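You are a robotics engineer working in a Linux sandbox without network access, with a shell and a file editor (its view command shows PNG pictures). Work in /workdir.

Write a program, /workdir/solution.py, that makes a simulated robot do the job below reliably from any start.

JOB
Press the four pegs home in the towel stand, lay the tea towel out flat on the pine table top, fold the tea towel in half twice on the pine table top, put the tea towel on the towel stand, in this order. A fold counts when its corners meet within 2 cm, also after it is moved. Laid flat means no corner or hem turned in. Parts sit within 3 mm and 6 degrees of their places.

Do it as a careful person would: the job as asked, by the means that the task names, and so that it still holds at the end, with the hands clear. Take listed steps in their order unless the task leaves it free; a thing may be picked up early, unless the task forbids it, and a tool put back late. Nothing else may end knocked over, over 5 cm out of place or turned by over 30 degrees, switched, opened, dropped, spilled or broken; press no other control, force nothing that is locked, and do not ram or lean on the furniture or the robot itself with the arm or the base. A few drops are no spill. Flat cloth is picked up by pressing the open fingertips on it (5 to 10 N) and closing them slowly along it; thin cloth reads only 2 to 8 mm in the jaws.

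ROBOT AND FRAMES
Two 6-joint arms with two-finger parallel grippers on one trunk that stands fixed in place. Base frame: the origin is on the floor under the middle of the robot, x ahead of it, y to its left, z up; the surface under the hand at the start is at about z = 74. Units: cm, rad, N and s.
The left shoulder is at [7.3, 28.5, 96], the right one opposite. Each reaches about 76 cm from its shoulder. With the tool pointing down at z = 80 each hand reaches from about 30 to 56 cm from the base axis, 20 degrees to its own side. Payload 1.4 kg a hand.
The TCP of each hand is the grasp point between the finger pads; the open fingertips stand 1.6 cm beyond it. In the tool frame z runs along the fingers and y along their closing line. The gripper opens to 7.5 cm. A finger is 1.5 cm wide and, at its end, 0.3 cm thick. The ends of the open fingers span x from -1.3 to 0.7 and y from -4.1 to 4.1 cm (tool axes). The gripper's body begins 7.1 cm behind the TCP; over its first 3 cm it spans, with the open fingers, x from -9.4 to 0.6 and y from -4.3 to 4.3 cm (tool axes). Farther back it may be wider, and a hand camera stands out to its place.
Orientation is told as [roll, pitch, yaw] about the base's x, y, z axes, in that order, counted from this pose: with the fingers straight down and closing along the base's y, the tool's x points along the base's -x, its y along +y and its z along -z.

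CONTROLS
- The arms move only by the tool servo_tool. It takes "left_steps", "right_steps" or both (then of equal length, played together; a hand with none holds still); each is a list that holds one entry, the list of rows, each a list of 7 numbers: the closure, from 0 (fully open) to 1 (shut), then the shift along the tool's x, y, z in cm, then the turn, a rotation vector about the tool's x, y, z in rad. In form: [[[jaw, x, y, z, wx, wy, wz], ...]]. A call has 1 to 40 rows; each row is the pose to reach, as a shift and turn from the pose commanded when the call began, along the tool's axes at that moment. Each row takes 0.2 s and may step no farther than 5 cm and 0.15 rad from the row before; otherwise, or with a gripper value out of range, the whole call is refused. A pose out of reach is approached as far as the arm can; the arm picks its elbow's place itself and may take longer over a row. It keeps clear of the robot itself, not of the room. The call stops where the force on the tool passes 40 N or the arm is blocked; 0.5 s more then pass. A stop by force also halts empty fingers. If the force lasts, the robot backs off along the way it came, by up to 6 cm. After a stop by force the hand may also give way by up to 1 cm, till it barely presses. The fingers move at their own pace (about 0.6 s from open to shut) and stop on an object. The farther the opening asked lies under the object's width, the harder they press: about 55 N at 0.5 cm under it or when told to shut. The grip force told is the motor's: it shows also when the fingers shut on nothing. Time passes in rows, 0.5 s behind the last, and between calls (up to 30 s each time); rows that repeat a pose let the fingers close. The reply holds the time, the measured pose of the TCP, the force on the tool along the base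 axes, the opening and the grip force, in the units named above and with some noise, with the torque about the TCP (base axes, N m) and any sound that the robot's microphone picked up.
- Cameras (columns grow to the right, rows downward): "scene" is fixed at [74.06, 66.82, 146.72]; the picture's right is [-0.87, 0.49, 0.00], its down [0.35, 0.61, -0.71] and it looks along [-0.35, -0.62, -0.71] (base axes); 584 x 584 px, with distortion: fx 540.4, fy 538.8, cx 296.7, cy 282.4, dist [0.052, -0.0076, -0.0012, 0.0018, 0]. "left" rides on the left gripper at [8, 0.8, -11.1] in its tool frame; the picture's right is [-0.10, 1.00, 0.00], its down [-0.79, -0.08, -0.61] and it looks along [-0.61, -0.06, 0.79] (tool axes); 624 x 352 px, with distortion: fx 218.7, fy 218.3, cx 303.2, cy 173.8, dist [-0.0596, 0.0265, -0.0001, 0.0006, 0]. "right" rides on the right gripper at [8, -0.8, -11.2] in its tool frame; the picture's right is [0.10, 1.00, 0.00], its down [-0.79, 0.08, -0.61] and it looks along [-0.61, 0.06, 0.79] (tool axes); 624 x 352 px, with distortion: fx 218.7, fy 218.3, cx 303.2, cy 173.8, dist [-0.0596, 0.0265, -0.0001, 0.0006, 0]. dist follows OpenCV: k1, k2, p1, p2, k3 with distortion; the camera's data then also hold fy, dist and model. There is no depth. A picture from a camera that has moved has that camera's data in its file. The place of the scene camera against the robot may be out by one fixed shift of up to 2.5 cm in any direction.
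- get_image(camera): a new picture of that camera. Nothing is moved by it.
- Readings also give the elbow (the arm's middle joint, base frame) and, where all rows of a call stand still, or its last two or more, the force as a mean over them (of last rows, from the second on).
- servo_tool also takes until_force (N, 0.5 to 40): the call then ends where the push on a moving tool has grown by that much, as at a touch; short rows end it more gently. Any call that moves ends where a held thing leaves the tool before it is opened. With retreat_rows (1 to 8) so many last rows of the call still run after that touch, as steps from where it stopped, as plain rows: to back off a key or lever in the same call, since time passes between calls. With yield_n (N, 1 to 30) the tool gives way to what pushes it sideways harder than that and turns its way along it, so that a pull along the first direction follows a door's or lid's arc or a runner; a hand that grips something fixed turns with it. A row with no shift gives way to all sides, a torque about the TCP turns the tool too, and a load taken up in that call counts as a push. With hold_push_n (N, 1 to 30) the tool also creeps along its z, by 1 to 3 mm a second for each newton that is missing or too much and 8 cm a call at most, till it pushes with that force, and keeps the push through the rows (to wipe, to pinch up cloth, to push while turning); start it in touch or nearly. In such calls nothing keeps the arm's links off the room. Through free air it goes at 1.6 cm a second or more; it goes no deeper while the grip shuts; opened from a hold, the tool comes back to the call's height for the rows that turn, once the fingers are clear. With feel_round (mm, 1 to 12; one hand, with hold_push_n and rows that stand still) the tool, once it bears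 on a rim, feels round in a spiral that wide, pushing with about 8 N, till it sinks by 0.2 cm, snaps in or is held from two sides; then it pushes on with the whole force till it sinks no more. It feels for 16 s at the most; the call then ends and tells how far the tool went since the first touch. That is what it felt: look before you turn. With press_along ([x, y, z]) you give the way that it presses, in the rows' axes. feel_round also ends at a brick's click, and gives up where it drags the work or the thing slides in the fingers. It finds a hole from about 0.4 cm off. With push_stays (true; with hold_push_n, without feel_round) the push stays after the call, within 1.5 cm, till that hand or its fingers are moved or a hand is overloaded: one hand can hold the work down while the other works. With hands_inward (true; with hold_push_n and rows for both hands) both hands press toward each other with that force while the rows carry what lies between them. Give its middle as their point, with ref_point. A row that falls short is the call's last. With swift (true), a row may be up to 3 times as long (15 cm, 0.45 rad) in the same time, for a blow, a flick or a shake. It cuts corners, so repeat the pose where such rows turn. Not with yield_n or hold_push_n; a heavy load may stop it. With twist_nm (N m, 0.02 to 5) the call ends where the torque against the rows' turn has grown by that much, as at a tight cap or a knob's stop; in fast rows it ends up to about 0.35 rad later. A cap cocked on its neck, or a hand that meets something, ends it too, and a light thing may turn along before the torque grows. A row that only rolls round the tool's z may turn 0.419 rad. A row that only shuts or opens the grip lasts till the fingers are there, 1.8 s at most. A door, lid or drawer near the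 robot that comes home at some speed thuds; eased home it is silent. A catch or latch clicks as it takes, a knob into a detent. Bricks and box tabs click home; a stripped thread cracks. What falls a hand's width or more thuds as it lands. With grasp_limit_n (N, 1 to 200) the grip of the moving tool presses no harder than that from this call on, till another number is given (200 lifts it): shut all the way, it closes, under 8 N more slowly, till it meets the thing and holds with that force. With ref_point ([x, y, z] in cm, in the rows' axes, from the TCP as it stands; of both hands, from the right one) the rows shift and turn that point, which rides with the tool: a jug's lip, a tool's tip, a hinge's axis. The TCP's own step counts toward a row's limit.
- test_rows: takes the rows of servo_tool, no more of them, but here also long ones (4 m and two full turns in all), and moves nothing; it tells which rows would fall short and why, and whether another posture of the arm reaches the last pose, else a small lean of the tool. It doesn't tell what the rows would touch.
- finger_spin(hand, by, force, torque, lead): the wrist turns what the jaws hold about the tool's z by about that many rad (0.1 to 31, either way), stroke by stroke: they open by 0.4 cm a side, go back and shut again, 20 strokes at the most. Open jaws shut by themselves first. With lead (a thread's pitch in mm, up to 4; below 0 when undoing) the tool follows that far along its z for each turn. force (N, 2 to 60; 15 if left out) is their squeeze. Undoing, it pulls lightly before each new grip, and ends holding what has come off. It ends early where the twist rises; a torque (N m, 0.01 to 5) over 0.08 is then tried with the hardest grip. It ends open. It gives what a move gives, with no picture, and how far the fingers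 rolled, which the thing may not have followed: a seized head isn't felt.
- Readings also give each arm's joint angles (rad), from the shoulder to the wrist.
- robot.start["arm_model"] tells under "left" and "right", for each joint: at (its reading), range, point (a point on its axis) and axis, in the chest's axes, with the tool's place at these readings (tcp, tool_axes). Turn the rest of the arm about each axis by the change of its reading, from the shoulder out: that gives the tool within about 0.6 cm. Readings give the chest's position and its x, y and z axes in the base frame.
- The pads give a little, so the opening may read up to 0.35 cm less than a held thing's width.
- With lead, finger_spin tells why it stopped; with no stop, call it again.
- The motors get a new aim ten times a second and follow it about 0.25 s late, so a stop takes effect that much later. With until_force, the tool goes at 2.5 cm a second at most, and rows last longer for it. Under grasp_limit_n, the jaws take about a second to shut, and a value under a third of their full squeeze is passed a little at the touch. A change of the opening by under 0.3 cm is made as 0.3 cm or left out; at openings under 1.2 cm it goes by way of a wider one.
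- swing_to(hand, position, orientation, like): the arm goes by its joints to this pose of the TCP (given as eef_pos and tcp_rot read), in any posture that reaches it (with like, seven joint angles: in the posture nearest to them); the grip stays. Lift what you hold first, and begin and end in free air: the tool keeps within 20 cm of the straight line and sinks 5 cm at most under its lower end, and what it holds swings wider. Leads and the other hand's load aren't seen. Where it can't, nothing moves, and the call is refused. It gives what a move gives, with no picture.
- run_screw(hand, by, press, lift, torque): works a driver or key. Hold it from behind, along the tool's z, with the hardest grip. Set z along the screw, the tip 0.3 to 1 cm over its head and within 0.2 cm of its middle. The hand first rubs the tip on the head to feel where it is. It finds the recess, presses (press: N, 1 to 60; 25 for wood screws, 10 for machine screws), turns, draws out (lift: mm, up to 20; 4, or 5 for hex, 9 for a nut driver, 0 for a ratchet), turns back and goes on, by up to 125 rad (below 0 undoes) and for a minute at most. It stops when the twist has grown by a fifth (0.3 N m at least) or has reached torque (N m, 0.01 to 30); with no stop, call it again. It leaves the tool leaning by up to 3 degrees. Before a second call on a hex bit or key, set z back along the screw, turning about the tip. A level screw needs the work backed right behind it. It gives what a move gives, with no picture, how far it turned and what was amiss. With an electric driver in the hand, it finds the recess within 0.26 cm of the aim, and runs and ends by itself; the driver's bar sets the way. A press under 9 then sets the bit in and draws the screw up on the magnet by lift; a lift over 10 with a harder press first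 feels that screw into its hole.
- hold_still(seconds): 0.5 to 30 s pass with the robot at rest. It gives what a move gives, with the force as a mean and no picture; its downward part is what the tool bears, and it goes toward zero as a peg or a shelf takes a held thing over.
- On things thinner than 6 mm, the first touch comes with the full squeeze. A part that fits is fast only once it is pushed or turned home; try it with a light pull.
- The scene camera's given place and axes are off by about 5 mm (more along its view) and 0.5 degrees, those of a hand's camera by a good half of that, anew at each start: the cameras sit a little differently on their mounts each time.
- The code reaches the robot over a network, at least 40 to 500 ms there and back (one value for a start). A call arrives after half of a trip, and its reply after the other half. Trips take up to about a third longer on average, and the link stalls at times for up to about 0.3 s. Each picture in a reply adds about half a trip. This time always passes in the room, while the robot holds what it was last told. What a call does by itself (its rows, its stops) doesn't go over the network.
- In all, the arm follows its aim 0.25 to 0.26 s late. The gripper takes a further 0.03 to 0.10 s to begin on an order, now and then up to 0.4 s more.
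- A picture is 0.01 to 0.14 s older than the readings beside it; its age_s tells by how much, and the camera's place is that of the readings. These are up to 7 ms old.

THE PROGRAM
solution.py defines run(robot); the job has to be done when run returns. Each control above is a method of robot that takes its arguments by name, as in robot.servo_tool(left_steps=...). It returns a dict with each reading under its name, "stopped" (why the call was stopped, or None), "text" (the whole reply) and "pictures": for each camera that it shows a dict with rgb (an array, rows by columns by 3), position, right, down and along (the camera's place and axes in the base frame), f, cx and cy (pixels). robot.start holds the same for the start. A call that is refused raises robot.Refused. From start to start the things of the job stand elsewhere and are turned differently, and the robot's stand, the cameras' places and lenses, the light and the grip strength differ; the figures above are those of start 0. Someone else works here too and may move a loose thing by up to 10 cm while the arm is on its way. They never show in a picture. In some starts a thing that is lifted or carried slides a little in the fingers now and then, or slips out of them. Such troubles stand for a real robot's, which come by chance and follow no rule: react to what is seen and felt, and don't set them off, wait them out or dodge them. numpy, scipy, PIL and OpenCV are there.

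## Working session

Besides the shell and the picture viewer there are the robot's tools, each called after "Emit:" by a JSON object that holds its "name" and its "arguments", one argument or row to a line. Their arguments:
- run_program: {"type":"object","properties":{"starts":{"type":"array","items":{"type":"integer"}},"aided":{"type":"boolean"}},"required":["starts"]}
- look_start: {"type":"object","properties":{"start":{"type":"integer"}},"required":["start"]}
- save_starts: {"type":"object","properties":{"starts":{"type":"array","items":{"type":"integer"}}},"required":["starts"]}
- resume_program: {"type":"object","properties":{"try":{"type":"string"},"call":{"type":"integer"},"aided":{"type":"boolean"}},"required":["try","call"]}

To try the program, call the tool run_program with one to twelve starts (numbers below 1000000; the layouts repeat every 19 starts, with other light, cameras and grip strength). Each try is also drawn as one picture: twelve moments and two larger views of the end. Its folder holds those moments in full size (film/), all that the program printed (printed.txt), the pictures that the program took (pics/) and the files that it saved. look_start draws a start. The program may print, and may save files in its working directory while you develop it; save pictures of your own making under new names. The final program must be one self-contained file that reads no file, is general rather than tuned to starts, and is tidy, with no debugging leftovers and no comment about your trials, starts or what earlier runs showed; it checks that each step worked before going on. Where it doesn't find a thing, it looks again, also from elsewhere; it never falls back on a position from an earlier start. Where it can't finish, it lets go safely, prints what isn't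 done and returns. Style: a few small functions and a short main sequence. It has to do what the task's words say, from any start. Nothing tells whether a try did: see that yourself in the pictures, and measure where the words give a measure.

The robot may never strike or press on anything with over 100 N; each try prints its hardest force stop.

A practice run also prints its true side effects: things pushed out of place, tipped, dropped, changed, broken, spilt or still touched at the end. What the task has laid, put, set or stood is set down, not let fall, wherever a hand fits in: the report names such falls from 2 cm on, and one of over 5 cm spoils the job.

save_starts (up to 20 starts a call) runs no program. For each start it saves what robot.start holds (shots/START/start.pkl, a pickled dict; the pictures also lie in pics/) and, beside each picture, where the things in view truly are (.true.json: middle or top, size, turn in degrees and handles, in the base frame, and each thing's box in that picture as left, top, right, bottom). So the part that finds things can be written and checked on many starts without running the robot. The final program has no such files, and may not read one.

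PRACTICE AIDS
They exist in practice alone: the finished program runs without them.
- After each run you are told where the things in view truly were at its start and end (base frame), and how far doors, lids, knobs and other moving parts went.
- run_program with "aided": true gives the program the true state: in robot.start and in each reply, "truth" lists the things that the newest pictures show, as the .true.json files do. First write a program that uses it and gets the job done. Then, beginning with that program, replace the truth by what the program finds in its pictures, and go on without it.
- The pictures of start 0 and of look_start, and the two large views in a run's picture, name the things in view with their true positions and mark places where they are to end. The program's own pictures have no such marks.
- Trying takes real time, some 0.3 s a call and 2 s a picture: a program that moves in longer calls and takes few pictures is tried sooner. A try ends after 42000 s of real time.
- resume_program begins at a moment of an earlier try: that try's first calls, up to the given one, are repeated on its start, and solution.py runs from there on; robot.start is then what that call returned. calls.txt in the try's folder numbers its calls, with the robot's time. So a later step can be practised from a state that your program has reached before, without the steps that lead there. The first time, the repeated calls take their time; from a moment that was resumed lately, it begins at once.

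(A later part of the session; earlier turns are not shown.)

View /workdir/view/a.png

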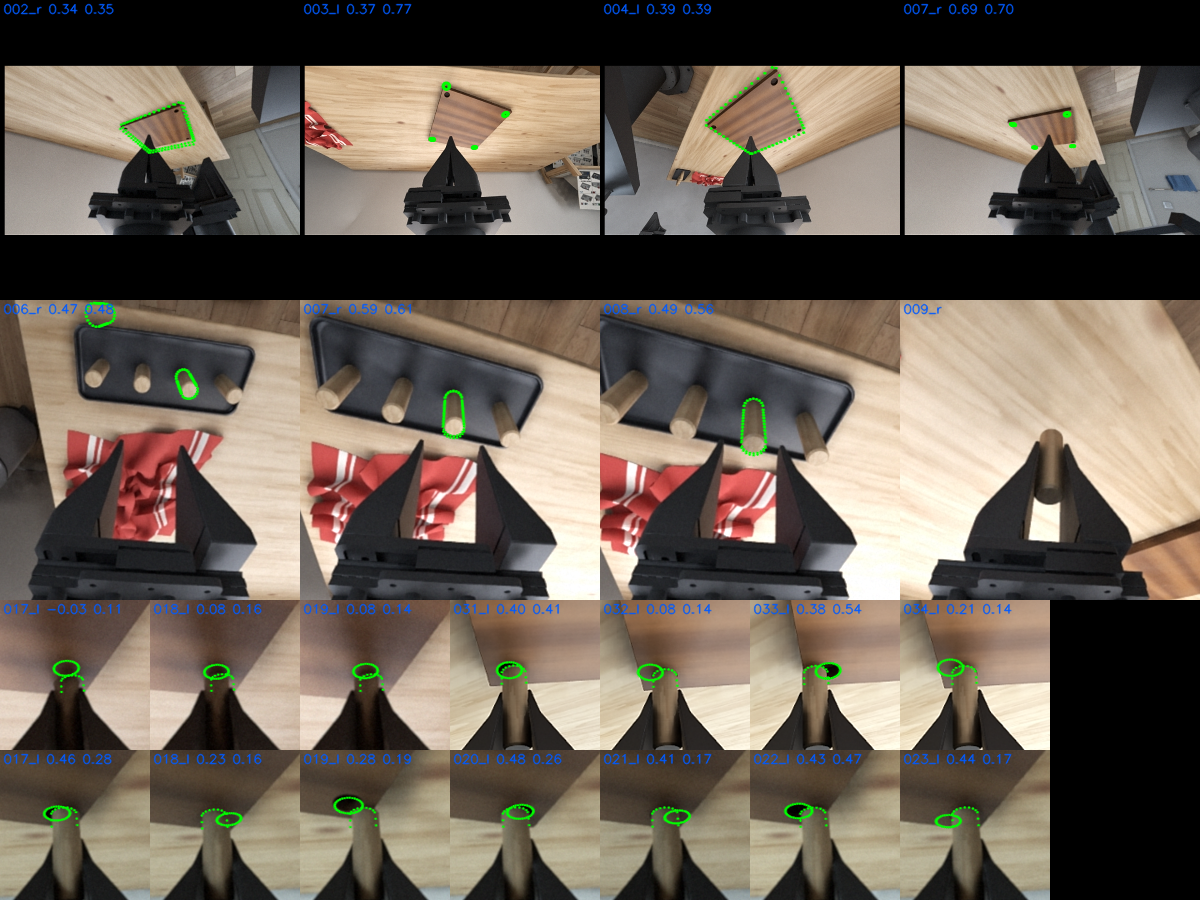

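```bash
cd /workdir && ls && cat build.sh && wc -l src/*.py dev/*.py
```

```text
__pycache__
build.sh
dev
pics
runs
shots
solution.py
src
start0
view
#!/bin/bash
cd /workdir; cat src/p*.py dev/debug.py "$@" > solution.py; python3 -m py_compile solution.py; date
   62 src/p1_base.py
   98 src/p2_view.py
   67 src/p3_find.py
  131 src/p5_arm.py
   81 src/p6_cell.py
  136 src/p7_pegs.py
    6 src/p9_main.py
   45 dev/debug.py
   27 dev/dv.py
   28 dev/geo.py
   36 dev/kin.py
   15 dev/sh.py
   19 dev/sheet.py
    5 dev/stack.py
   19 dev/t1.py
   16 dev/t2.py
   15 dev/t3.py
   12 dev/t4.py
   16 dev/t5.py
   42 dev/t6.py
   18 dev/t7.py
   14 dev/t8.py
    9 dev/t9.py
   75 dev/track.py
   23 dev/x1.py
   15 dev/x2.py
   12 dev/x3.py
   46 dev/x4.py
   12 dev/x5.py
   85 dev/xlib.py
 1185 total
```

```bash
cd /workdir && cat src/p1_base.py src/p2_view.py src/p3_find.py
```

```text
"""Pegs into the towel stand, tea towel laid flat, folded twice and put on the stand."""
import copy
import itertools

import cv2
import numpy as np
from scipy.optimize import least_squares
from scipy.spatial.transform import Rotation

TABLE = 74.0
BOARD = TABLE + 1.7
BOARD_HALF, HOLE_HALF, HOLE_RADIUS = 14.0, 12.25, 0.92
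PEG_LENGTH, PEG_RADIUS = 6.0, 0.9
UP = np.array([0.0, 0.0, 1.0])
DOWN = np.diag([-1.0, 1.0, -1.0])
RANDOM = np.random.default_rng(0)


class Trouble(Exception):
    """A step could not be done."""


# ---------------------------------------------------------------- geometry

def rot(vector):
    return Rotation.from_rotvec(np.array(vector, float)).as_matrix()


def rotvec(matrix):
    return Rotation.from_matrix(matrix).as_rotvec()


def norm(vector):
    return np.linalg.norm(vector, axis=-1)


def unit(vector):
    return vector / (norm(vector)[..., None] + 1e-9)


def at(point, z):
    return np.array([point[0], point[1], z], float)


def way(degrees):
    """The level direction with this heading."""
    angle = np.radians(degrees)
    return np.stack([np.cos(angle), np.sin(angle), 0 * angle], -1)


def heading(vector):
    return np.degrees(np.arctan2(vector[1], vector[0]))


def lean(towards, degrees):
    """The turn that swings downward fingers towards a heading."""
    return rot(way(towards - 90.0) * np.radians(degrees))


def hand(facing):
    """Fingers straight down, the hand's camera looking towards this heading."""
    return rot(UP * np.radians(facing)) @ DOWN


# ---------------------------------------------------------------- pictures

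class View:
    """A picture with the place of its camera. Errors of the mount turn it about pivot, in the axes of frame."""

    def __init__(self, picture):
        self.rgb = picture["rgb"].astype(np.float32)
        self.eye = np.array(picture["position"], float)
        self.axes = np.array([picture[k] for k in ("right", "down", "along")], float)
        self.focal, self.middle = np.array([picture["f"], picture["fy"]]), np.array([picture["cx"], picture["cy"]])
        self.dist = picture["dist"]
        self.hidden = np.zeros(self.rgb.shape[:2], np.uint8)
        self.pivot, self.frame = self.eye, np.eye(3)

    def corrected(self, twist, shift=0.0):
        view, turn = copy.copy(self), rot(self.frame @ twist)
        view.eye, view.axes = self.pivot + shift + turn @ (self.eye - self.pivot), self.axes @ turn.T
        return view

    def project(self, points):
        local = (np.asarray(points) - self.eye) @ self.axes.T
        depth = np.maximum(local[..., 2], 1e-3)
        x, y = np.clip(local[..., 0] / depth, -3, 3), np.clip(local[..., 1] / depth, -3, 3)
        k1, k2, p1, p2, k3 = self.dist
        r2 = np.minimum(x * x + y * y, 3.5)
        gain = 1 + r2 * (k1 + r2 * (k2 + r2 * k3))
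        u = x * gain + 2 * p1 * x * y + p2 * (r2 + 2 * x * x)
        v = y * gain + 2 * p2 * x * y + p1 * (r2 + 2 * y * y)
        return np.stack([u, v], -1) * self.focal + self.middle

    def slide(self, points, z):
        """The points moved along their lines of sight to the height z."""
        rays = np.asarray(points) - self.eye
        return self.eye + rays * (z - self.eye[2]) / rays[..., 2:]

    def hide(self, points, margin=7):
        """Marks the convex hull of the points as not to be looked at."""
        hull = cv2.convexHull(np.round(self.project(points)).astype(np.int32))
        cv2.fillConvexPoly(self.hidden, hull, 1)
        cv2.polylines(self.hidden, [hull], True, 1, margin)

    def tones(self, blur):
        """The blurred colours over the brightness around them; not a number where hidden."""
        around = cv2.blur(cv2.blur(self.rgb.mean(2), (31, 31)), (31, 31)) + 20
        tones = cv2.GaussianBlur(self.rgb, (0, 0), blur) / around[..., None]
        tones[self.hidden > 0] = np.nan
        return tones


def sample(image, pixels):
    pixels = pixels.astype(np.float32)
    return cv2.remap(image, pixels[..., 0], pixels[..., 1], cv2.INTER_LINEAR, borderValue=(np.nan,) * 4)


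def edge_merit(view, outlines, merit, blur):
    """How well each point of each convex outline lies on an edge; merit judges the tones inside and outside."""
    pixels, tones = view.project(outlines), view.tones(blur)
    outward = unit(np.gradient(pixels, axis=1)[..., ::-1] * [1, -1])
    sense = np.sign(((pixels - pixels.mean(1, keepdims=True)) * outward).sum((1, 2)))
    outward *= 1.4 * blur * sense[:, None, None]
    return np.nan_to_num(merit(sample(tones, pixels - outward), sample(tones, pixels + outward)))


def fit(view, outline, merit, guess, spread, blur=2.0, count=3000):
    """Searches guess +- spread for the values whose outline lies best on edges. Gives them and their merit."""
    guess, spread = np.array(guess, float), np.array(spread, float)
    tries = guess + spread * RANDOM.uniform(-1, 1, (count, len(guess)))
    for width in np.geomspace(blur, 0.8, 9):
        merits = edge_merit(view, outline(tries), merit, width).mean(1)
        best = tries[np.argsort(-merits)[:24]]
        pick = RANDOM.integers(0, len(best), (3, 600))
        tries = best[pick[0] // 2] + 0.6 * (best[pick[1]] - best[pick[2]])
        tries += 0.008 * width * spread * RANDOM.normal(size=tries.shape)
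        tries = np.clip(np.r_[best, tries], guess - spread, guess + spread)
    note(view, outline(best[:1])[0], merits.max(), best[0])
    return best[0], merits.max()


def darker_inside(inside, outside):
    return np.tanh((outside - inside).mean(-1) / 0.4)


def darker_outside(inside, outside):
    return darker_inside(outside, inside)


def browner_inside(inside, outside):
    return np.tanh((outside - inside) @ [-0.1, 0.6, 0.5] / 0.2)


def any_edge(inside, outside):
    return np.tanh(norm(outside - inside) / 0.4)


def note(*a):
    pass


# ---------------------------------------------------------------- finding the stand and the pegs

def square(stand, half, z):
    """The corners of a square about the middle of a stand, which is given as x, y and heading."""
    return at(stand, z) + half * np.sqrt(2) * way(stand[2] + 45 + 90 * np.arange(4.0))


def find_stand(view):
    """The stand's x, y and heading, or None."""
    def outline(v):
        out = way(v[:, 3:] + np.repeat(90 * np.arange(4.0), 14))
        run = np.tile(np.linspace(-1, 1, 14), 4)[:, None] * (BOARD_HALF - 0.7)
        points = v[:, None, :3] + BOARD_HALF * out + run * np.cross(UP, out)
        points[..., 2] -= (BOARD - TABLE) * (((view.eye - points) * out).sum(-1) > 0)
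        return points

    found, _ = fit(view, outline, browner_inside, [54, 32, BOARD, 0], [17, 24, 0, 47], blur=6, count=9000)
    found, merit = fit(view, outline, browner_inside, found, [2.5, 2.5, 3, 5], blur=3)
    return np.r_[view.slide(found[:3], BOARD)[:2], found[3]] if merit > 0.4 else None


def find_hole(view, guess, spread, least=0.45):
    """The middle of a hole near guess and at its height, or None."""
    rim = guess + HOLE_RADIUS * way(np.arange(0, 360, 10.0))
    shift, merit = fit(view, lambda v: rim + v[:, None], darker_inside, [0, 0, 0], [spread, spread, 0], blur=1.5)
    return guess + shift if merit > least else None


def peg_outline(eye, middles, axes):
    """Outlines of pegs with these middles and directions."""
    axes = np.broadcast_to(unit(axes), middles.shape)
    side = PEG_RADIUS * unit(np.cross(axes, eye - middles))
    near, half = np.cross(side, axes), PEG_LENGTH / 2 - 0.05
    level = ((eye - middles) * axes).sum(1)[:, None]
    angles = np.linspace(0.25, np.pi - 0.25, 9)[:, None, None]
    run = np.linspace(0.4 - half, half - 0.4, 11)[:, None, None]
    parts = []
    for end in (1, -1):
        bulge = end * np.sign(level + end * half) * near
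        parts += [end * (side * np.cos(angles) - half * axes) + bulge * np.sin(angles), end * (run * axes - side)]
    return middles[:, None] + np.concatenate(parts).swapaxes(0, 1)


def peg_edge(inside, outside):
    """An edge with bare wood inside it."""
    red, green, blue = np.moveaxis(inside / (inside.sum(-1, keepdims=True) + 0.1), -1, 0)
    return any_edge(inside, outside) * np.clip((red - blue) / 0.06, 0, 1) * np.clip((0.2 - red + green) / 0.05, 0, 1)


def find_standing_peg(view, foot, spread, count=3000, least=0.2):
    """The foot of an upright peg within spread of foot and at its height, or None."""
    def outline(v):
        return peg_outline(view.eye, v, UP)

    rise = PEG_LENGTH / 2 * UP
    middle, _ = fit(view, outline, peg_edge, foot + rise, at(spread * np.ones(2), 0), count=count)
    middle, merit = fit(view, outline, peg_edge, middle, [0.6, 0.6, 0.6], blur=1.2, count=1000)
    return at(middle, foot[2]) if merit > least else None


def find_foot(view, foot, merit, spread, least):
    """Where the foot of the upright peg in the fingers shows, near the given place; that place if it doesn't."""
    rim = np.roll(peg_outline(view.eye, (foot + PEG_LENGTH / 2 * UP)[None], UP)[0], 2, axis=0)[:13]
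    shift, found = fit(view, lambda v: rim + v[:, None], merit, [0, 0, 0], [spread, spread, 0], blur=1.5, count=1000)
    return foot + shift if found > least else foot
```

```bash
cd /workdir && cat src/p5_arm.py src/p6_cell.py src/p7_pegs.py src/p9_main.py
```

```text
# ---------------------------------------------------------------- the arms

FINGER = 1.6
STIFFNESS = 1900.0, 7800.0, 7800.0


class Arm:
    """One arm. A pose is a pair of the TCP's place and the tool's axes, corrected for the wrist's measured twist."""

    def __init__(self, robot, side):
        self.robot, self.side, self.state = robot, side, robot.start
        self.root = at(robot.start["arm_model"][side]["point"][0], robot.start["chest position"][2])
        self.twist, self.jaw = np.zeros(3), float(self.width() < 7)
        self.command, self.sounds = self.reading(), ""

    def width(self):
        return self.state[self.side + "_gripper_width"]

    def reading(self):
        turn = Rotation.from_euler("xyz", self.state[self.side + "_tcp_rot"]).as_matrix() @ DOWN
        return np.array(self.state[self.side + "_eef_pos"], float), turn

    def posture(self, point, turn):
        """For a pose: the places of wrist and shoulder, and the roll of the last joint."""
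        wrist = point - 16.55 * turn[:, 2] - 4.4 * turn[:, 0]
        out = unit(at(wrist - self.root, 0))
        across = np.cross(UP, out)
        down = unit(turn[:, 2] - across * (turn[:, 2] @ across))
        back = np.cross(across, down)
        return wrist - 7.4 * down, self.root + 2 * out, np.arctan2(-back @ turn[:, 1], back @ turn[:, 0])

    def reaches(self, point, turn, margin=1.5):
        wrist, shoulder, roll = self.posture(point, turn)
        return norm(wrist - shoulder) < 51.45 - margin and abs(roll) < 2.0

    def error(self, point, turn):
        return rot(rot(-self.posture(point, turn)[2] * UP) @ self.twist)

    def pose(self):
        point, turn = self.reading()
        return point, turn @ self.error(point, turn)

    def goal(self):
        point, turn = self.command
        return point, turn @ self.error(point, turn)

    def outward(self, point, tilt):
        """The pose at point whose fingers lean away from the shoulder by tilt."""
        facing = heading(np.asarray(point) - self.root)
        return np.array(point, float), lean(facing, tilt) @ hand(facing)

    def least_tilt(self, point, least=5):
        return next((t for t in range(least, 60, 2) if self.reaches(*self.outward(point, t))), 60)

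    def pressing(self, point, turn, force):
        """The pose to command so that the soft joints press straight down with force at this pose."""
        wrist, shoulder, _ = self.posture(point, turn)
        moved = point
        for pivot, stiffness in zip((wrist, self.state[self.side + "_elbow"], shoulder), STIFFNESS):
            give = rot(np.cross(point - pivot, -force * UP) / stiffness)
            moved, turn = pivot + give @ (moved - pivot), give @ turn
        return moved, turn

    def rows(self, poses, jaw):
        origin, axes = self.command
        poses = [(point, turn @ self.error(point, turn).T) for point, turn in poses]
        self.command = poses[-1]
        self.jaw = self.jaw if jaw is None else jaw
        return [[[self.jaw, *(axes.T @ (point - origin)), *rotvec(axes.T @ turn)] for point, turn in poses]]

    def move(self, *poses, **options):
        move({self: poses}, **options)

    def grip(self, jaw):
        play({self: [self.goal()] * 2}, jaw)

    def shift(self, vector, **options):
        point, turn = self.goal()
        self.move((point + vector, turn), **options)

    def anchor(self):
        """In free air: makes the commanded pose known again."""
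        point, turn = self.command = self.reading()
        angles = Rotation.from_matrix(turn @ DOWN).as_euler("xyz")
        self.state = self.robot.swing_to(hand=self.side, position=list(point), orientation=list(angles),
                                         like=self.state[self.side + "_joint angles"])

    def look(self):
        view = View(self.robot.get_image(camera=self.side)["pictures"][self.side])
        point, turn = self.reading()
        parts = [itertools.product((-9, -0.2), (-5.3, 5.3), (-7, -10))]
        for side in (-1, 1):
            inner = side * self.width() / 2
            parts.append([*itertools.product((-1.3, 0.8), (inner, inner + side * 0.4), [1.8]),
                          *itertools.product((-4, 0.8), (inner, inner + side * 2.6), [-6]),
                          *itertools.product((-9, 0.5), (inner - side * 2, inner + side * 2.6), [-7.5])])
        for part in parts:
            view.hide(point + np.array(list(part)) @ turn.T)
        view.pivot, view.frame = point, turn @ rot(-self.posture(point, turn)[2] * UP)
        return view.corrected(self.twist)


def play(paths, jaw=None, **options):
    """Runs one row for each pose of each arm's path."""
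    for first in range(0, max(map(len, paths.values())), 40):
        steps = {arm.side + "_steps": arm.rows(path[first:first + 40], jaw) for arm, path in paths.items()}
        reply = next(iter(paths)).robot.servo_tool(**steps, **options)
        for arm in paths:
            arm.state = reply
            arm.sounds += reply.get("heard") or ""
        if reply["stopped"]:
            for arm in paths:
                arm.command = arm.reading()
            raise Trouble(reply["stopped"])


def between(first, last, share):
    return first[0] + share * (last[0] - first[0]), first[1] @ rot(share * rotvec(first[1].T @ last[1]))


def move(stations, jaw=None, step=4.0, rest=1):
    """Takes the arms together through their lists of poses, in straight lines."""
    paths = {arm: [arm.goal()] for arm in stations}
    for poses in zip(*stations.values()):
        legs = [(path[-1], pose) for path, pose in zip(paths.values(), poses)]
        count = 1 + int(max(max(norm(b[0] - a[0]) / step, norm(rotvec(a[1].T @ b[1])) / 0.13) for a, b in legs))
        for path, leg in zip(paths.values(), legs):
            path += [between(*leg, (i + 1) / count) for i in range(count)]
    play({arm: path[1:] + path[-1:] * rest for arm, path in paths.items()}, jaw)


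# ---------------------------------------------------------------- the workplace

class Cell:
    """Both arms, the scene camera and what is known of the stand."""

    def __init__(self, robot):
        self.robot, self.left, self.right = robot, Arm(robot, "left"), Arm(robot, "right")
        self.scene_error, self.stand = (np.zeros(3), np.zeros(3)), None

    def scene(self):
        return View(self.robot.get_image(camera="scene")["pictures"]["scene"]).corrected(*self.scene_error)

    def park(self, *arms, jaw=None):
        move({arm: [arm.outward(at([29, 0.85 * arm.root[1]], 99), 10)] for arm in arms}, jaw)

    def stand_views(self):
        yield self.scene()
        for place, tilt in (([30, 26, 104], 20), ([36, 42, 106], 25), ([38, 14, 102], 20)):
            self.left.move(self.left.outward(place, tilt))
            yield self.left.look()

    def locate_stand(self):
        for view in self.stand_views():
            self.stand = find_stand(view)
            if self.stand is not None:
                return self.stand
        raise Trouble("the stand is not to be seen")


def sight_holes(view):
    stand = find_stand(view)
    holes = [] if stand is None else [find_hole(view, hole, 2.0) for hole in square(stand, HOLE_HALF, BOARD)]
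    return np.array([hole for hole in holes if hole is not None]).reshape(-1, 3)


def solve_mounts(stand, sightings):
    """Fits the stand, a twist for each of the three cameras and a shift for each picture to the holes seen."""
    def misses(values):
        holes = square(values[:3], HOLE_HALF, BOARD)
        twists, shifts = values[3:12].reshape(3, 3), values[12:].reshape(-1, 3)
        errors = [twists / [[0.008], [0.07], [0.07]]]
        for (camera, view, seen), shift in zip(sightings, shifts):
            nearest = holes[norm(seen[:, None] - square(stand, HOLE_HALF, BOARD)).argmin(1)]
            errors += [(view.corrected(twists[camera], shift).project(nearest) - view.project(seen)) / 0.5,
                       shift / (0.35 if camera else 1.5)]
        return np.concatenate([np.ravel(error) for error in errors])

    result = least_squares(misses, np.r_[stand, np.zeros(9 + 3 * len(sightings))], loss="soft_l1", x_scale="jac")
    return result.x[:3], result.x[3:12].reshape(3, 3), result.x[12:15], result.cost


def calibrate(cell):
    """Measures how the cameras truly sit, from the stand's holes."""
    left, right = cell.left, cell.right
    for attempt in range(3):
        cell.park(left, right, jaw=1.0)
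        stand, sightings = cell.locate_stand(), []
        for camera, arm, place, tilt in ((2, right, [34, stand[1] - 30, 98], 25), (1, left, [30, stand[1] - 9, 101], 15),
                                         (1, left, [36, stand[1] + 10, 96], 20)):
            facing = heading(at(stand, 0) - place) + 12 * (attempt - 1)
            arm.move((np.array(place), lean(facing, tilt) @ hand(facing)))
            view = arm.look()
            sightings.append((camera, view, sight_holes(view)))
            if arm is right:
                cell.park(right)
        cell.park(left)
        view = cell.scene()
        sightings.insert(0, (0, view, sight_holes(view)))
        stand, twists, shift, cost = solve_mounts(stand, sightings)
        counts = [len(seen) for _, _, seen in sightings]
        log("calibration", stand, np.degrees(twists), shift, cost, counts)
        if cost < 40 and counts[1] >= 3 and max(counts[2:]) >= 3:
            cell.stand, cell.scene_error, left.twist, right.twist = stand, (twists[0], shift), twists[1], twists[2]
            return
    raise Trouble("the cameras could not be matched to the stand")


def log(*a):
    pass


# ---------------------------------------------------------------- the pegs

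GRIP_HEIGHT = 3.7
TRAY_FLOOR = TABLE + 0.4


def holds_peg(arm):
    return 1.4 < arm.width() < 2.1


def over_peg(arm, foot, height, tilt):
    """The pose that puts the middle of the pads on the upright through foot, so high above it."""
    point, turn = arm.outward(foot + height * UP, tilt)
    return point + 0.6 * turn[:, 0], turn


def take_standing_peg(arm, foot, tilt):
    """Grips an upright peg. Gives where its foot is in the tool's axes, or None."""
    for height, spread in ((11.5, 2.2), (8.0, 1.0)):
        arm.move(over_peg(arm, foot, height, tilt), jaw=0.5)
        foot = find_standing_peg(arm.look(), foot, spread)
        if foot is None:
            return None
    arm.move(over_peg(arm, foot, GRIP_HEIGHT - 0.3, tilt), step=2)
    arm.grip(1.0)
    point, turn = arm.pose()
    return (turn.T @ (foot - point)) * [1, 0, 1] if holds_peg(arm) else None


def carrying(arm, drop, foot, tilt):
    """The pose that brings the held peg's foot, at drop in the tool's axes, to this place."""
    turn = arm.outward(foot, tilt)[1]
    return foot - turn @ drop, turn


def fetch_peg(cell, spot):
    """The right hand brings a peg from the tray to spot. Gives its foot."""
    right = cell.right
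    right.move(right.outward([37, -29, 93], 0), jaw=0.5)
    view, feet = right.look(), []
    for _ in range(4):
        foot = find_standing_peg(view, at([38, -28], TRAY_FLOOR), np.array([8, 15]), count=9000, least=0.55)
        if foot is None:
            break
        feet.append(foot)
        view.hide(peg_outline(view.eye, (foot + PEG_LENGTH / 2 * UP)[None], UP)[0])
    foot = max(feet, key=lambda foot: foot[1])
    drop = take_standing_peg(right, foot, 5)
    right.shift(3 * UP, step=2)
    right.move(carrying(right, drop, spot + 3 * UP, 5))
    right.look(); log("carried", len(feet), right.width(), pegs_near(right))
    right.move(carrying(right, drop, spot - 0.7 * UP, 5), step=1)
    right.grip(0.5)
    right.shift(8 * UP, step=2)
    foot = find_standing_peg(right.look(), spot, 2.0)
    cell.park(right)
    return foot


def held_foot(arm, drop):
    point, turn = arm.pose()
    return point + turn @ drop


def touch_down(arm, point, turn):
    """Comes down on point always by the same way, so that friction and play in the joints leave the same error."""
    out, aside = unit(at(point - arm.root, 0)), turn[:, 1]
    arm.move((arm.goal()[0] * [1, 1, 0] + (point[2] + 2.4) * UP, turn), (point + 2.6 * UP - 1.5 * out + 1.3 * aside, turn),
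             (point + 1.3 * UP, turn), (point + 0.6 * UP, turn), (point - 0.1 * UP, turn),
             arm.pressing(point - 0.3 * UP, turn, 3.0), step=1.6)


def see_miss(arm, drop, hole):
    """With the peg's foot on the board: where the foot is in the tool's axes, and the way from it to the hole."""
    view = arm.look()
    foot = find_foot(view, held_foot(arm, drop), darker_outside, 0.4, 0.35)
    view.hide(peg_outline(view.eye, (foot + PEG_LENGTH / 2 * UP)[None], UP)[0], 1)
    hole = find_hole(view, at(hole, foot[2]), 1.1, least=0.1)
    point, turn = arm.pose()
    return turn.T @ (foot - point), None if hole is None else hole - foot


def press_home(arm, turn):
    """Presses the peg that stands on the hole. Gives how far it sank."""
    start, arm.sounds = arm.pose()[0], ""
    for force in (14, 23, 32):
        arm.move(arm.pressing(start - 0.5 * UP, turn, force), step=2.5, rest=2)
        log("press", force, arm.pose()[0] - start)
        if "snap" in arm.sounds:
            break
    arm.move(arm.pressing(start - 1.2 * UP * ("snap" in arm.sounds), turn, 1.0), step=3)
    return 1.2 if "snap" in arm.sounds else start[2] - arm.pose()[0][2]


def insert_peg(cell, foot, hole):
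    arm = cell.left
    tilt = arm.least_tilt(hole + (GRIP_HEIGHT + 2.5) * UP, 10)
    drop = take_standing_peg(arm, foot, tilt)
    arm.shift(4 * UP, step=2)
    view = arm.look()
    point, turn = arm.pose()
    drop = turn.T @ (find_foot(view, held_foot(arm, drop), any_edge, 0.7, 0.2) - point)
    log("held", drop, tilt, pegs_near(arm))
    out = unit(at(hole - arm.root, 0))
    above = carrying(arm, drop, hole + 5.5 * UP - 2.5 * out, tilt)
    arm.move((at(point, above[0][2]), turn), above)
    hole = find_hole(arm.look(), hole, 2.5)
    arm.move(carrying(arm, drop, hole + 2.5 * UP, tilt))
    hole = find_hole(arm.look(), hole, 1.2)
    point, turn = carrying(arm, drop, hole + 0.5 * out, tilt)
    for attempt in range(7):
        touch_down(arm, point, turn)
        drop, miss = see_miss(arm, drop, hole)
        log("peck", miss, 'read', held_foot(arm, drop) - hole, drop, pegs_near(arm))
        point = at(point, arm.pose()[0][2])
        if miss is not None and norm(miss) > 0.25:
            point, hole = point + miss, held_foot(arm, drop) + miss
        elif attempt and press_home(arm, turn) > 0.9:
            break
        else:
            point = point + 0.35 * out
    else:
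        raise Trouble("no entry")
    arm.grip(0.5)
    arm.move((arm.goal()[0] + 3 * UP - out, turn), above, step=2)
    arm.look(); log('DONE', pegs_near(arm))
    cell.park(arm)


def press_pegs(cell):
    for k in np.argsort(-norm(square(cell.stand, HOLE_HALF, BOARD) - cell.left.root)):
        foot = fetch_peg(cell, at([40, -4], TABLE))
        cell.locate_stand(); log('stand', cell.stand)
        insert_peg(cell, foot, square(cell.stand, HOLE_HALF, BOARD)[k])


def run(robot):
    cell = Cell(robot)
    calibrate(cell)
    press_pegs(cell)
```

```bash
cd /workdir && cat dev/debug.py dev/dv.py dev/sh.py dev/stack.py; ls runs; ls shots | head -40
```

```text
# ---- dev wrapper
import pickle, time, traceback
np.set_printoptions(precision=2, suppress=True, linewidth=200)
DBG = dict(n=0, clock=0, truth=None, fits=[], views=[], calls=0)
def truth(name):
    return [t for t in DBG['truth'] or [] if t['name'] == name and 'centre' in t]
def log(*a):
    print(f"{DBG['clock']:6.1f} c{DBG['calls']} p{DBG['n']}", *[round(float(x), 2) if isinstance(x, (float, np.floating)) else (x.round(2).tolist() if isinstance(x, np.ndarray) else x) for x in a])
def note(view, outline, merit, x):
    DBG['fits'].append((DBG['n'], view.project(outline), float(merit), np.array(x)))
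class Spy:
    def __init__(s, robot): s.r = robot; s.start = robot.start; s.Refused = robot.Refused; DBG['truth'] = robot.start.get('truth')
    def __getattr__(s, name):
        def f(**kw):
            r = getattr(s.r, name)(**kw); DBG['clock'] = r.get('clock', DBG['clock']); DBG['calls'] += 1
            if name == 'get_image': DBG['truth'] = r.get('truth')
            if r.get('heard') or r.get('stopped'): log('  !!', name, r.get('heard'), r.get('stopped'))
            return r
        return f
def _spy_view(f):
    def g(self, *a, **k):
        v = f(self, *a, **k); DBG['n'] += 1
        d = dict(v.__dict__); d['rgb'] = v.rgb.astype(np.uint8); d['truth'] = DBG['truth']; d['clock'] = DBG['clock']
        if isinstance(self, Arm): d['pose'] = self.pose(); d['width'] = self.width()
        pickle.dump(d, open(f"v{DBG['n']:03d}_{getattr(self, 'side', 'scene')}.pkl", 'wb'))
        return v
    return g
Arm.look = _spy_view(Arm.look); Cell.scene = _spy_view(Cell.scene)
_run = run
def run(robot):
    t = time.time()
    try:
        (experiment if 'experiment' in globals() else _run)(Spy(robot))
    except Exception:
        print(traceback.format_exc()[-700:])
    pickle.dump(DBG['fits'], open('fits.pk', 'wb')); print('real s', int(time.time() - t))
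def pegs_near(arm):
    P = truth('pine peg')
    if not P: return ''
    p, R = arm.pose(); t = min(P, key=lambda t: norm(t['centre'] - p)); c = np.array(t['centre']); S = truth('towel stand'); d = ''
    if S:
        H = square([*S[0]['centre'][:2], S[0]['yaw']], HOLE_HALF, BOARD); d = H[norm(H - c).argmin()] - c; d = d[:2].round(2).tolist() if norm(d[:2]) < 3 else ''
    return f"[true {t['centre']} tilt {t['tilt']} inhand {(R.T @ (c - p)).round(1).tolist()} tohole {d}]"
import sys,glob,pickle,time
for f in sorted(glob.glob('/workdir/src/p*.py')): exec(compile(open(f).read(),f,'exec'))
np.set_printoptions(precision=2,suppress=True,linewidth=200)
def tile(view,outs,label='',size=200,pad=25):
    uv=np.concatenate([view.project(o) for o in outs]); c=(uv.min(0)+uv.max(0))/2; r=max((uv.max(0)-uv.min(0)).max()/2+pad,20); k=size/(2*r)
    M=np.array([[k,0,size/2-k*c[0]],[0,k,size/2-k*c[1]]]); im=cv2.warpAffine(view.rgb.astype(np.uint8),M,(size,size),flags=cv2.INTER_CUBIC)
    for p in uv: cv2.circle(im,tuple(np.round((M@np.r_[p,1])*16).astype(int).tolist()),12,(0,255,0),-1,cv2.LINE_AA,4)
    cv2.putText(im,label,(3,13),0,0.42,(0,90,255),1,cv2.LINE_AA); return im
def show(T,n=6,name='a'):
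    T=list(T)
    while len(T)%n: T.append(T[0]*0)
    cv2.imwrite(f'/workdir/view/{name}.png',np.vstack([np.hstack(T[i:i+n]) for i in range(0,len(T),n)])[...,::-1])
import json
def shot(s):
    d=pickle.load(open(f'/workdir/shots/{s}/start.pkl','rb')); t=json.load(open(f'/workdir/shots/{s}/pics/000_scene.true.json'))['things']; return d,t
LAST={}
def note(v,o,m,x): LAST.update(v=v,o=o,m=m,x=x)
def rundir(r): return sorted(glob.glob('/workdir/runs/'+r+'*'))[-1] if '_' not in r else '/workdir/runs/'+r
def saved(r,n):
    f=glob.glob(f'{rundir(r)}/v{n:03d}_*.pkl')[0]; v=View.__new__(View); v.__dict__.update(pickle.load(open(f,'rb'))); v.rgb=v.rgb.astype(np.float32); v.name=f.split('/')[-1][1:-4]; return v
def tile2(v,uvs,label,size,box=None,pad=20):
    uv=np.concatenate(uvs) if uvs else np.zeros((0,2))
    if box is None: c=(uv.min(0)+uv.max(0))/2; r=max((uv.max(0)-uv.min(0)).max()/2+pad,20)
    else: c=np.array(box[:2]); r=box[2]
    k=size/(2*r); M=np.array([[k,0,size/2-k*c[0]],[0,k,size/2-k*c[1]]]); im=cv2.warpAffine(v.rgb.astype(np.uint8),M,(size,size),flags=cv2.INTER_CUBIC)
    for p in uv: cv2.circle(im,tuple(np.round((M@np.r_[p,1])*16).astype(int).tolist()),10,(0,255,0),-1,cv2.LINE_AA,4)
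    cv2.putText(im,label,(3,13),0,0.42,(0,90,255),1,cv2.LINE_AA); return im
# sh.py RUN n,n,a-b [size] [fit|hand|full|table] [cols]
exec(open('/workdir/dev/dv.py').read())
r=sys.argv[1]; ns=[]
for p in sys.argv[2].split(','): a=list(map(int,p.split('-'))); ns+=range(a[0],a[-1]+1)
size=int(sys.argv[3]) if len(sys.argv)>3 else 200; mode=sys.argv[4] if len(sys.argv)>4 else 'fit'
try: F=pickle.load(open(rundir(r)+'/fits.pk','rb'))
except Exception: F=[]
T=[]
for n in ns:
    v=saved(r,n); f=[x for x in F if x[0]==n]; lab=v.name[:5]+' '+' '.join('%.2f'%x[2] for x in f[-2:]); uv=[x[1] for x in f[-4:]]
    if 'scene' in v.name:
        P=v.project(np.array([[x,y,z] for x in (32,82) for y in ((-44,8) if mode!='full' else (-44,55)) for z in (74,84)],float)); P=np.clip(P,0,584); box=(*((P.min(0)+P.max(0))/2),(P.max(0)-P.min(0)).max()/2)
    else: box=(303,176,312) if mode=='full' else (303,150,150) if mode=='table' else (310,130,80)
    T.append(tile2(v,uv[-1:] if mode=='fit' else uv,lab,size,None if mode=='fit' and f else box))
show(T,int(sys.argv[5]) if len(sys.argv)>5 else min(len(T),1200//size))
import cv2,numpy as np,sys,subprocess,shlex
ims=[]
for a in sys.argv[1:]:
    subprocess.run(['python3','/workdir/dev/sh.py']+shlex.split(a)); ims.append(cv2.imread('/workdir/view/a.png'))
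W=max(i.shape[1] for i in ims); cv2.imwrite('/workdir/view/a.png',np.vstack([np.pad(i,((0,0),(0,W-i.shape[1]),(0,0))) for i in ims]))
002_start0
003_start13
003_start4
003_start6
004_start4
005_start4
006_start4
007_start4
008_start4
009_start4
010_start4
011_start13
011_start4
012_start13
012_start4
013_start13
013_start4
014_start13
014_start15
014_start4
014_start6
0
1
10
11
12
13
14
15
16
17
18
2
3
4
5
6
7
8
9
```

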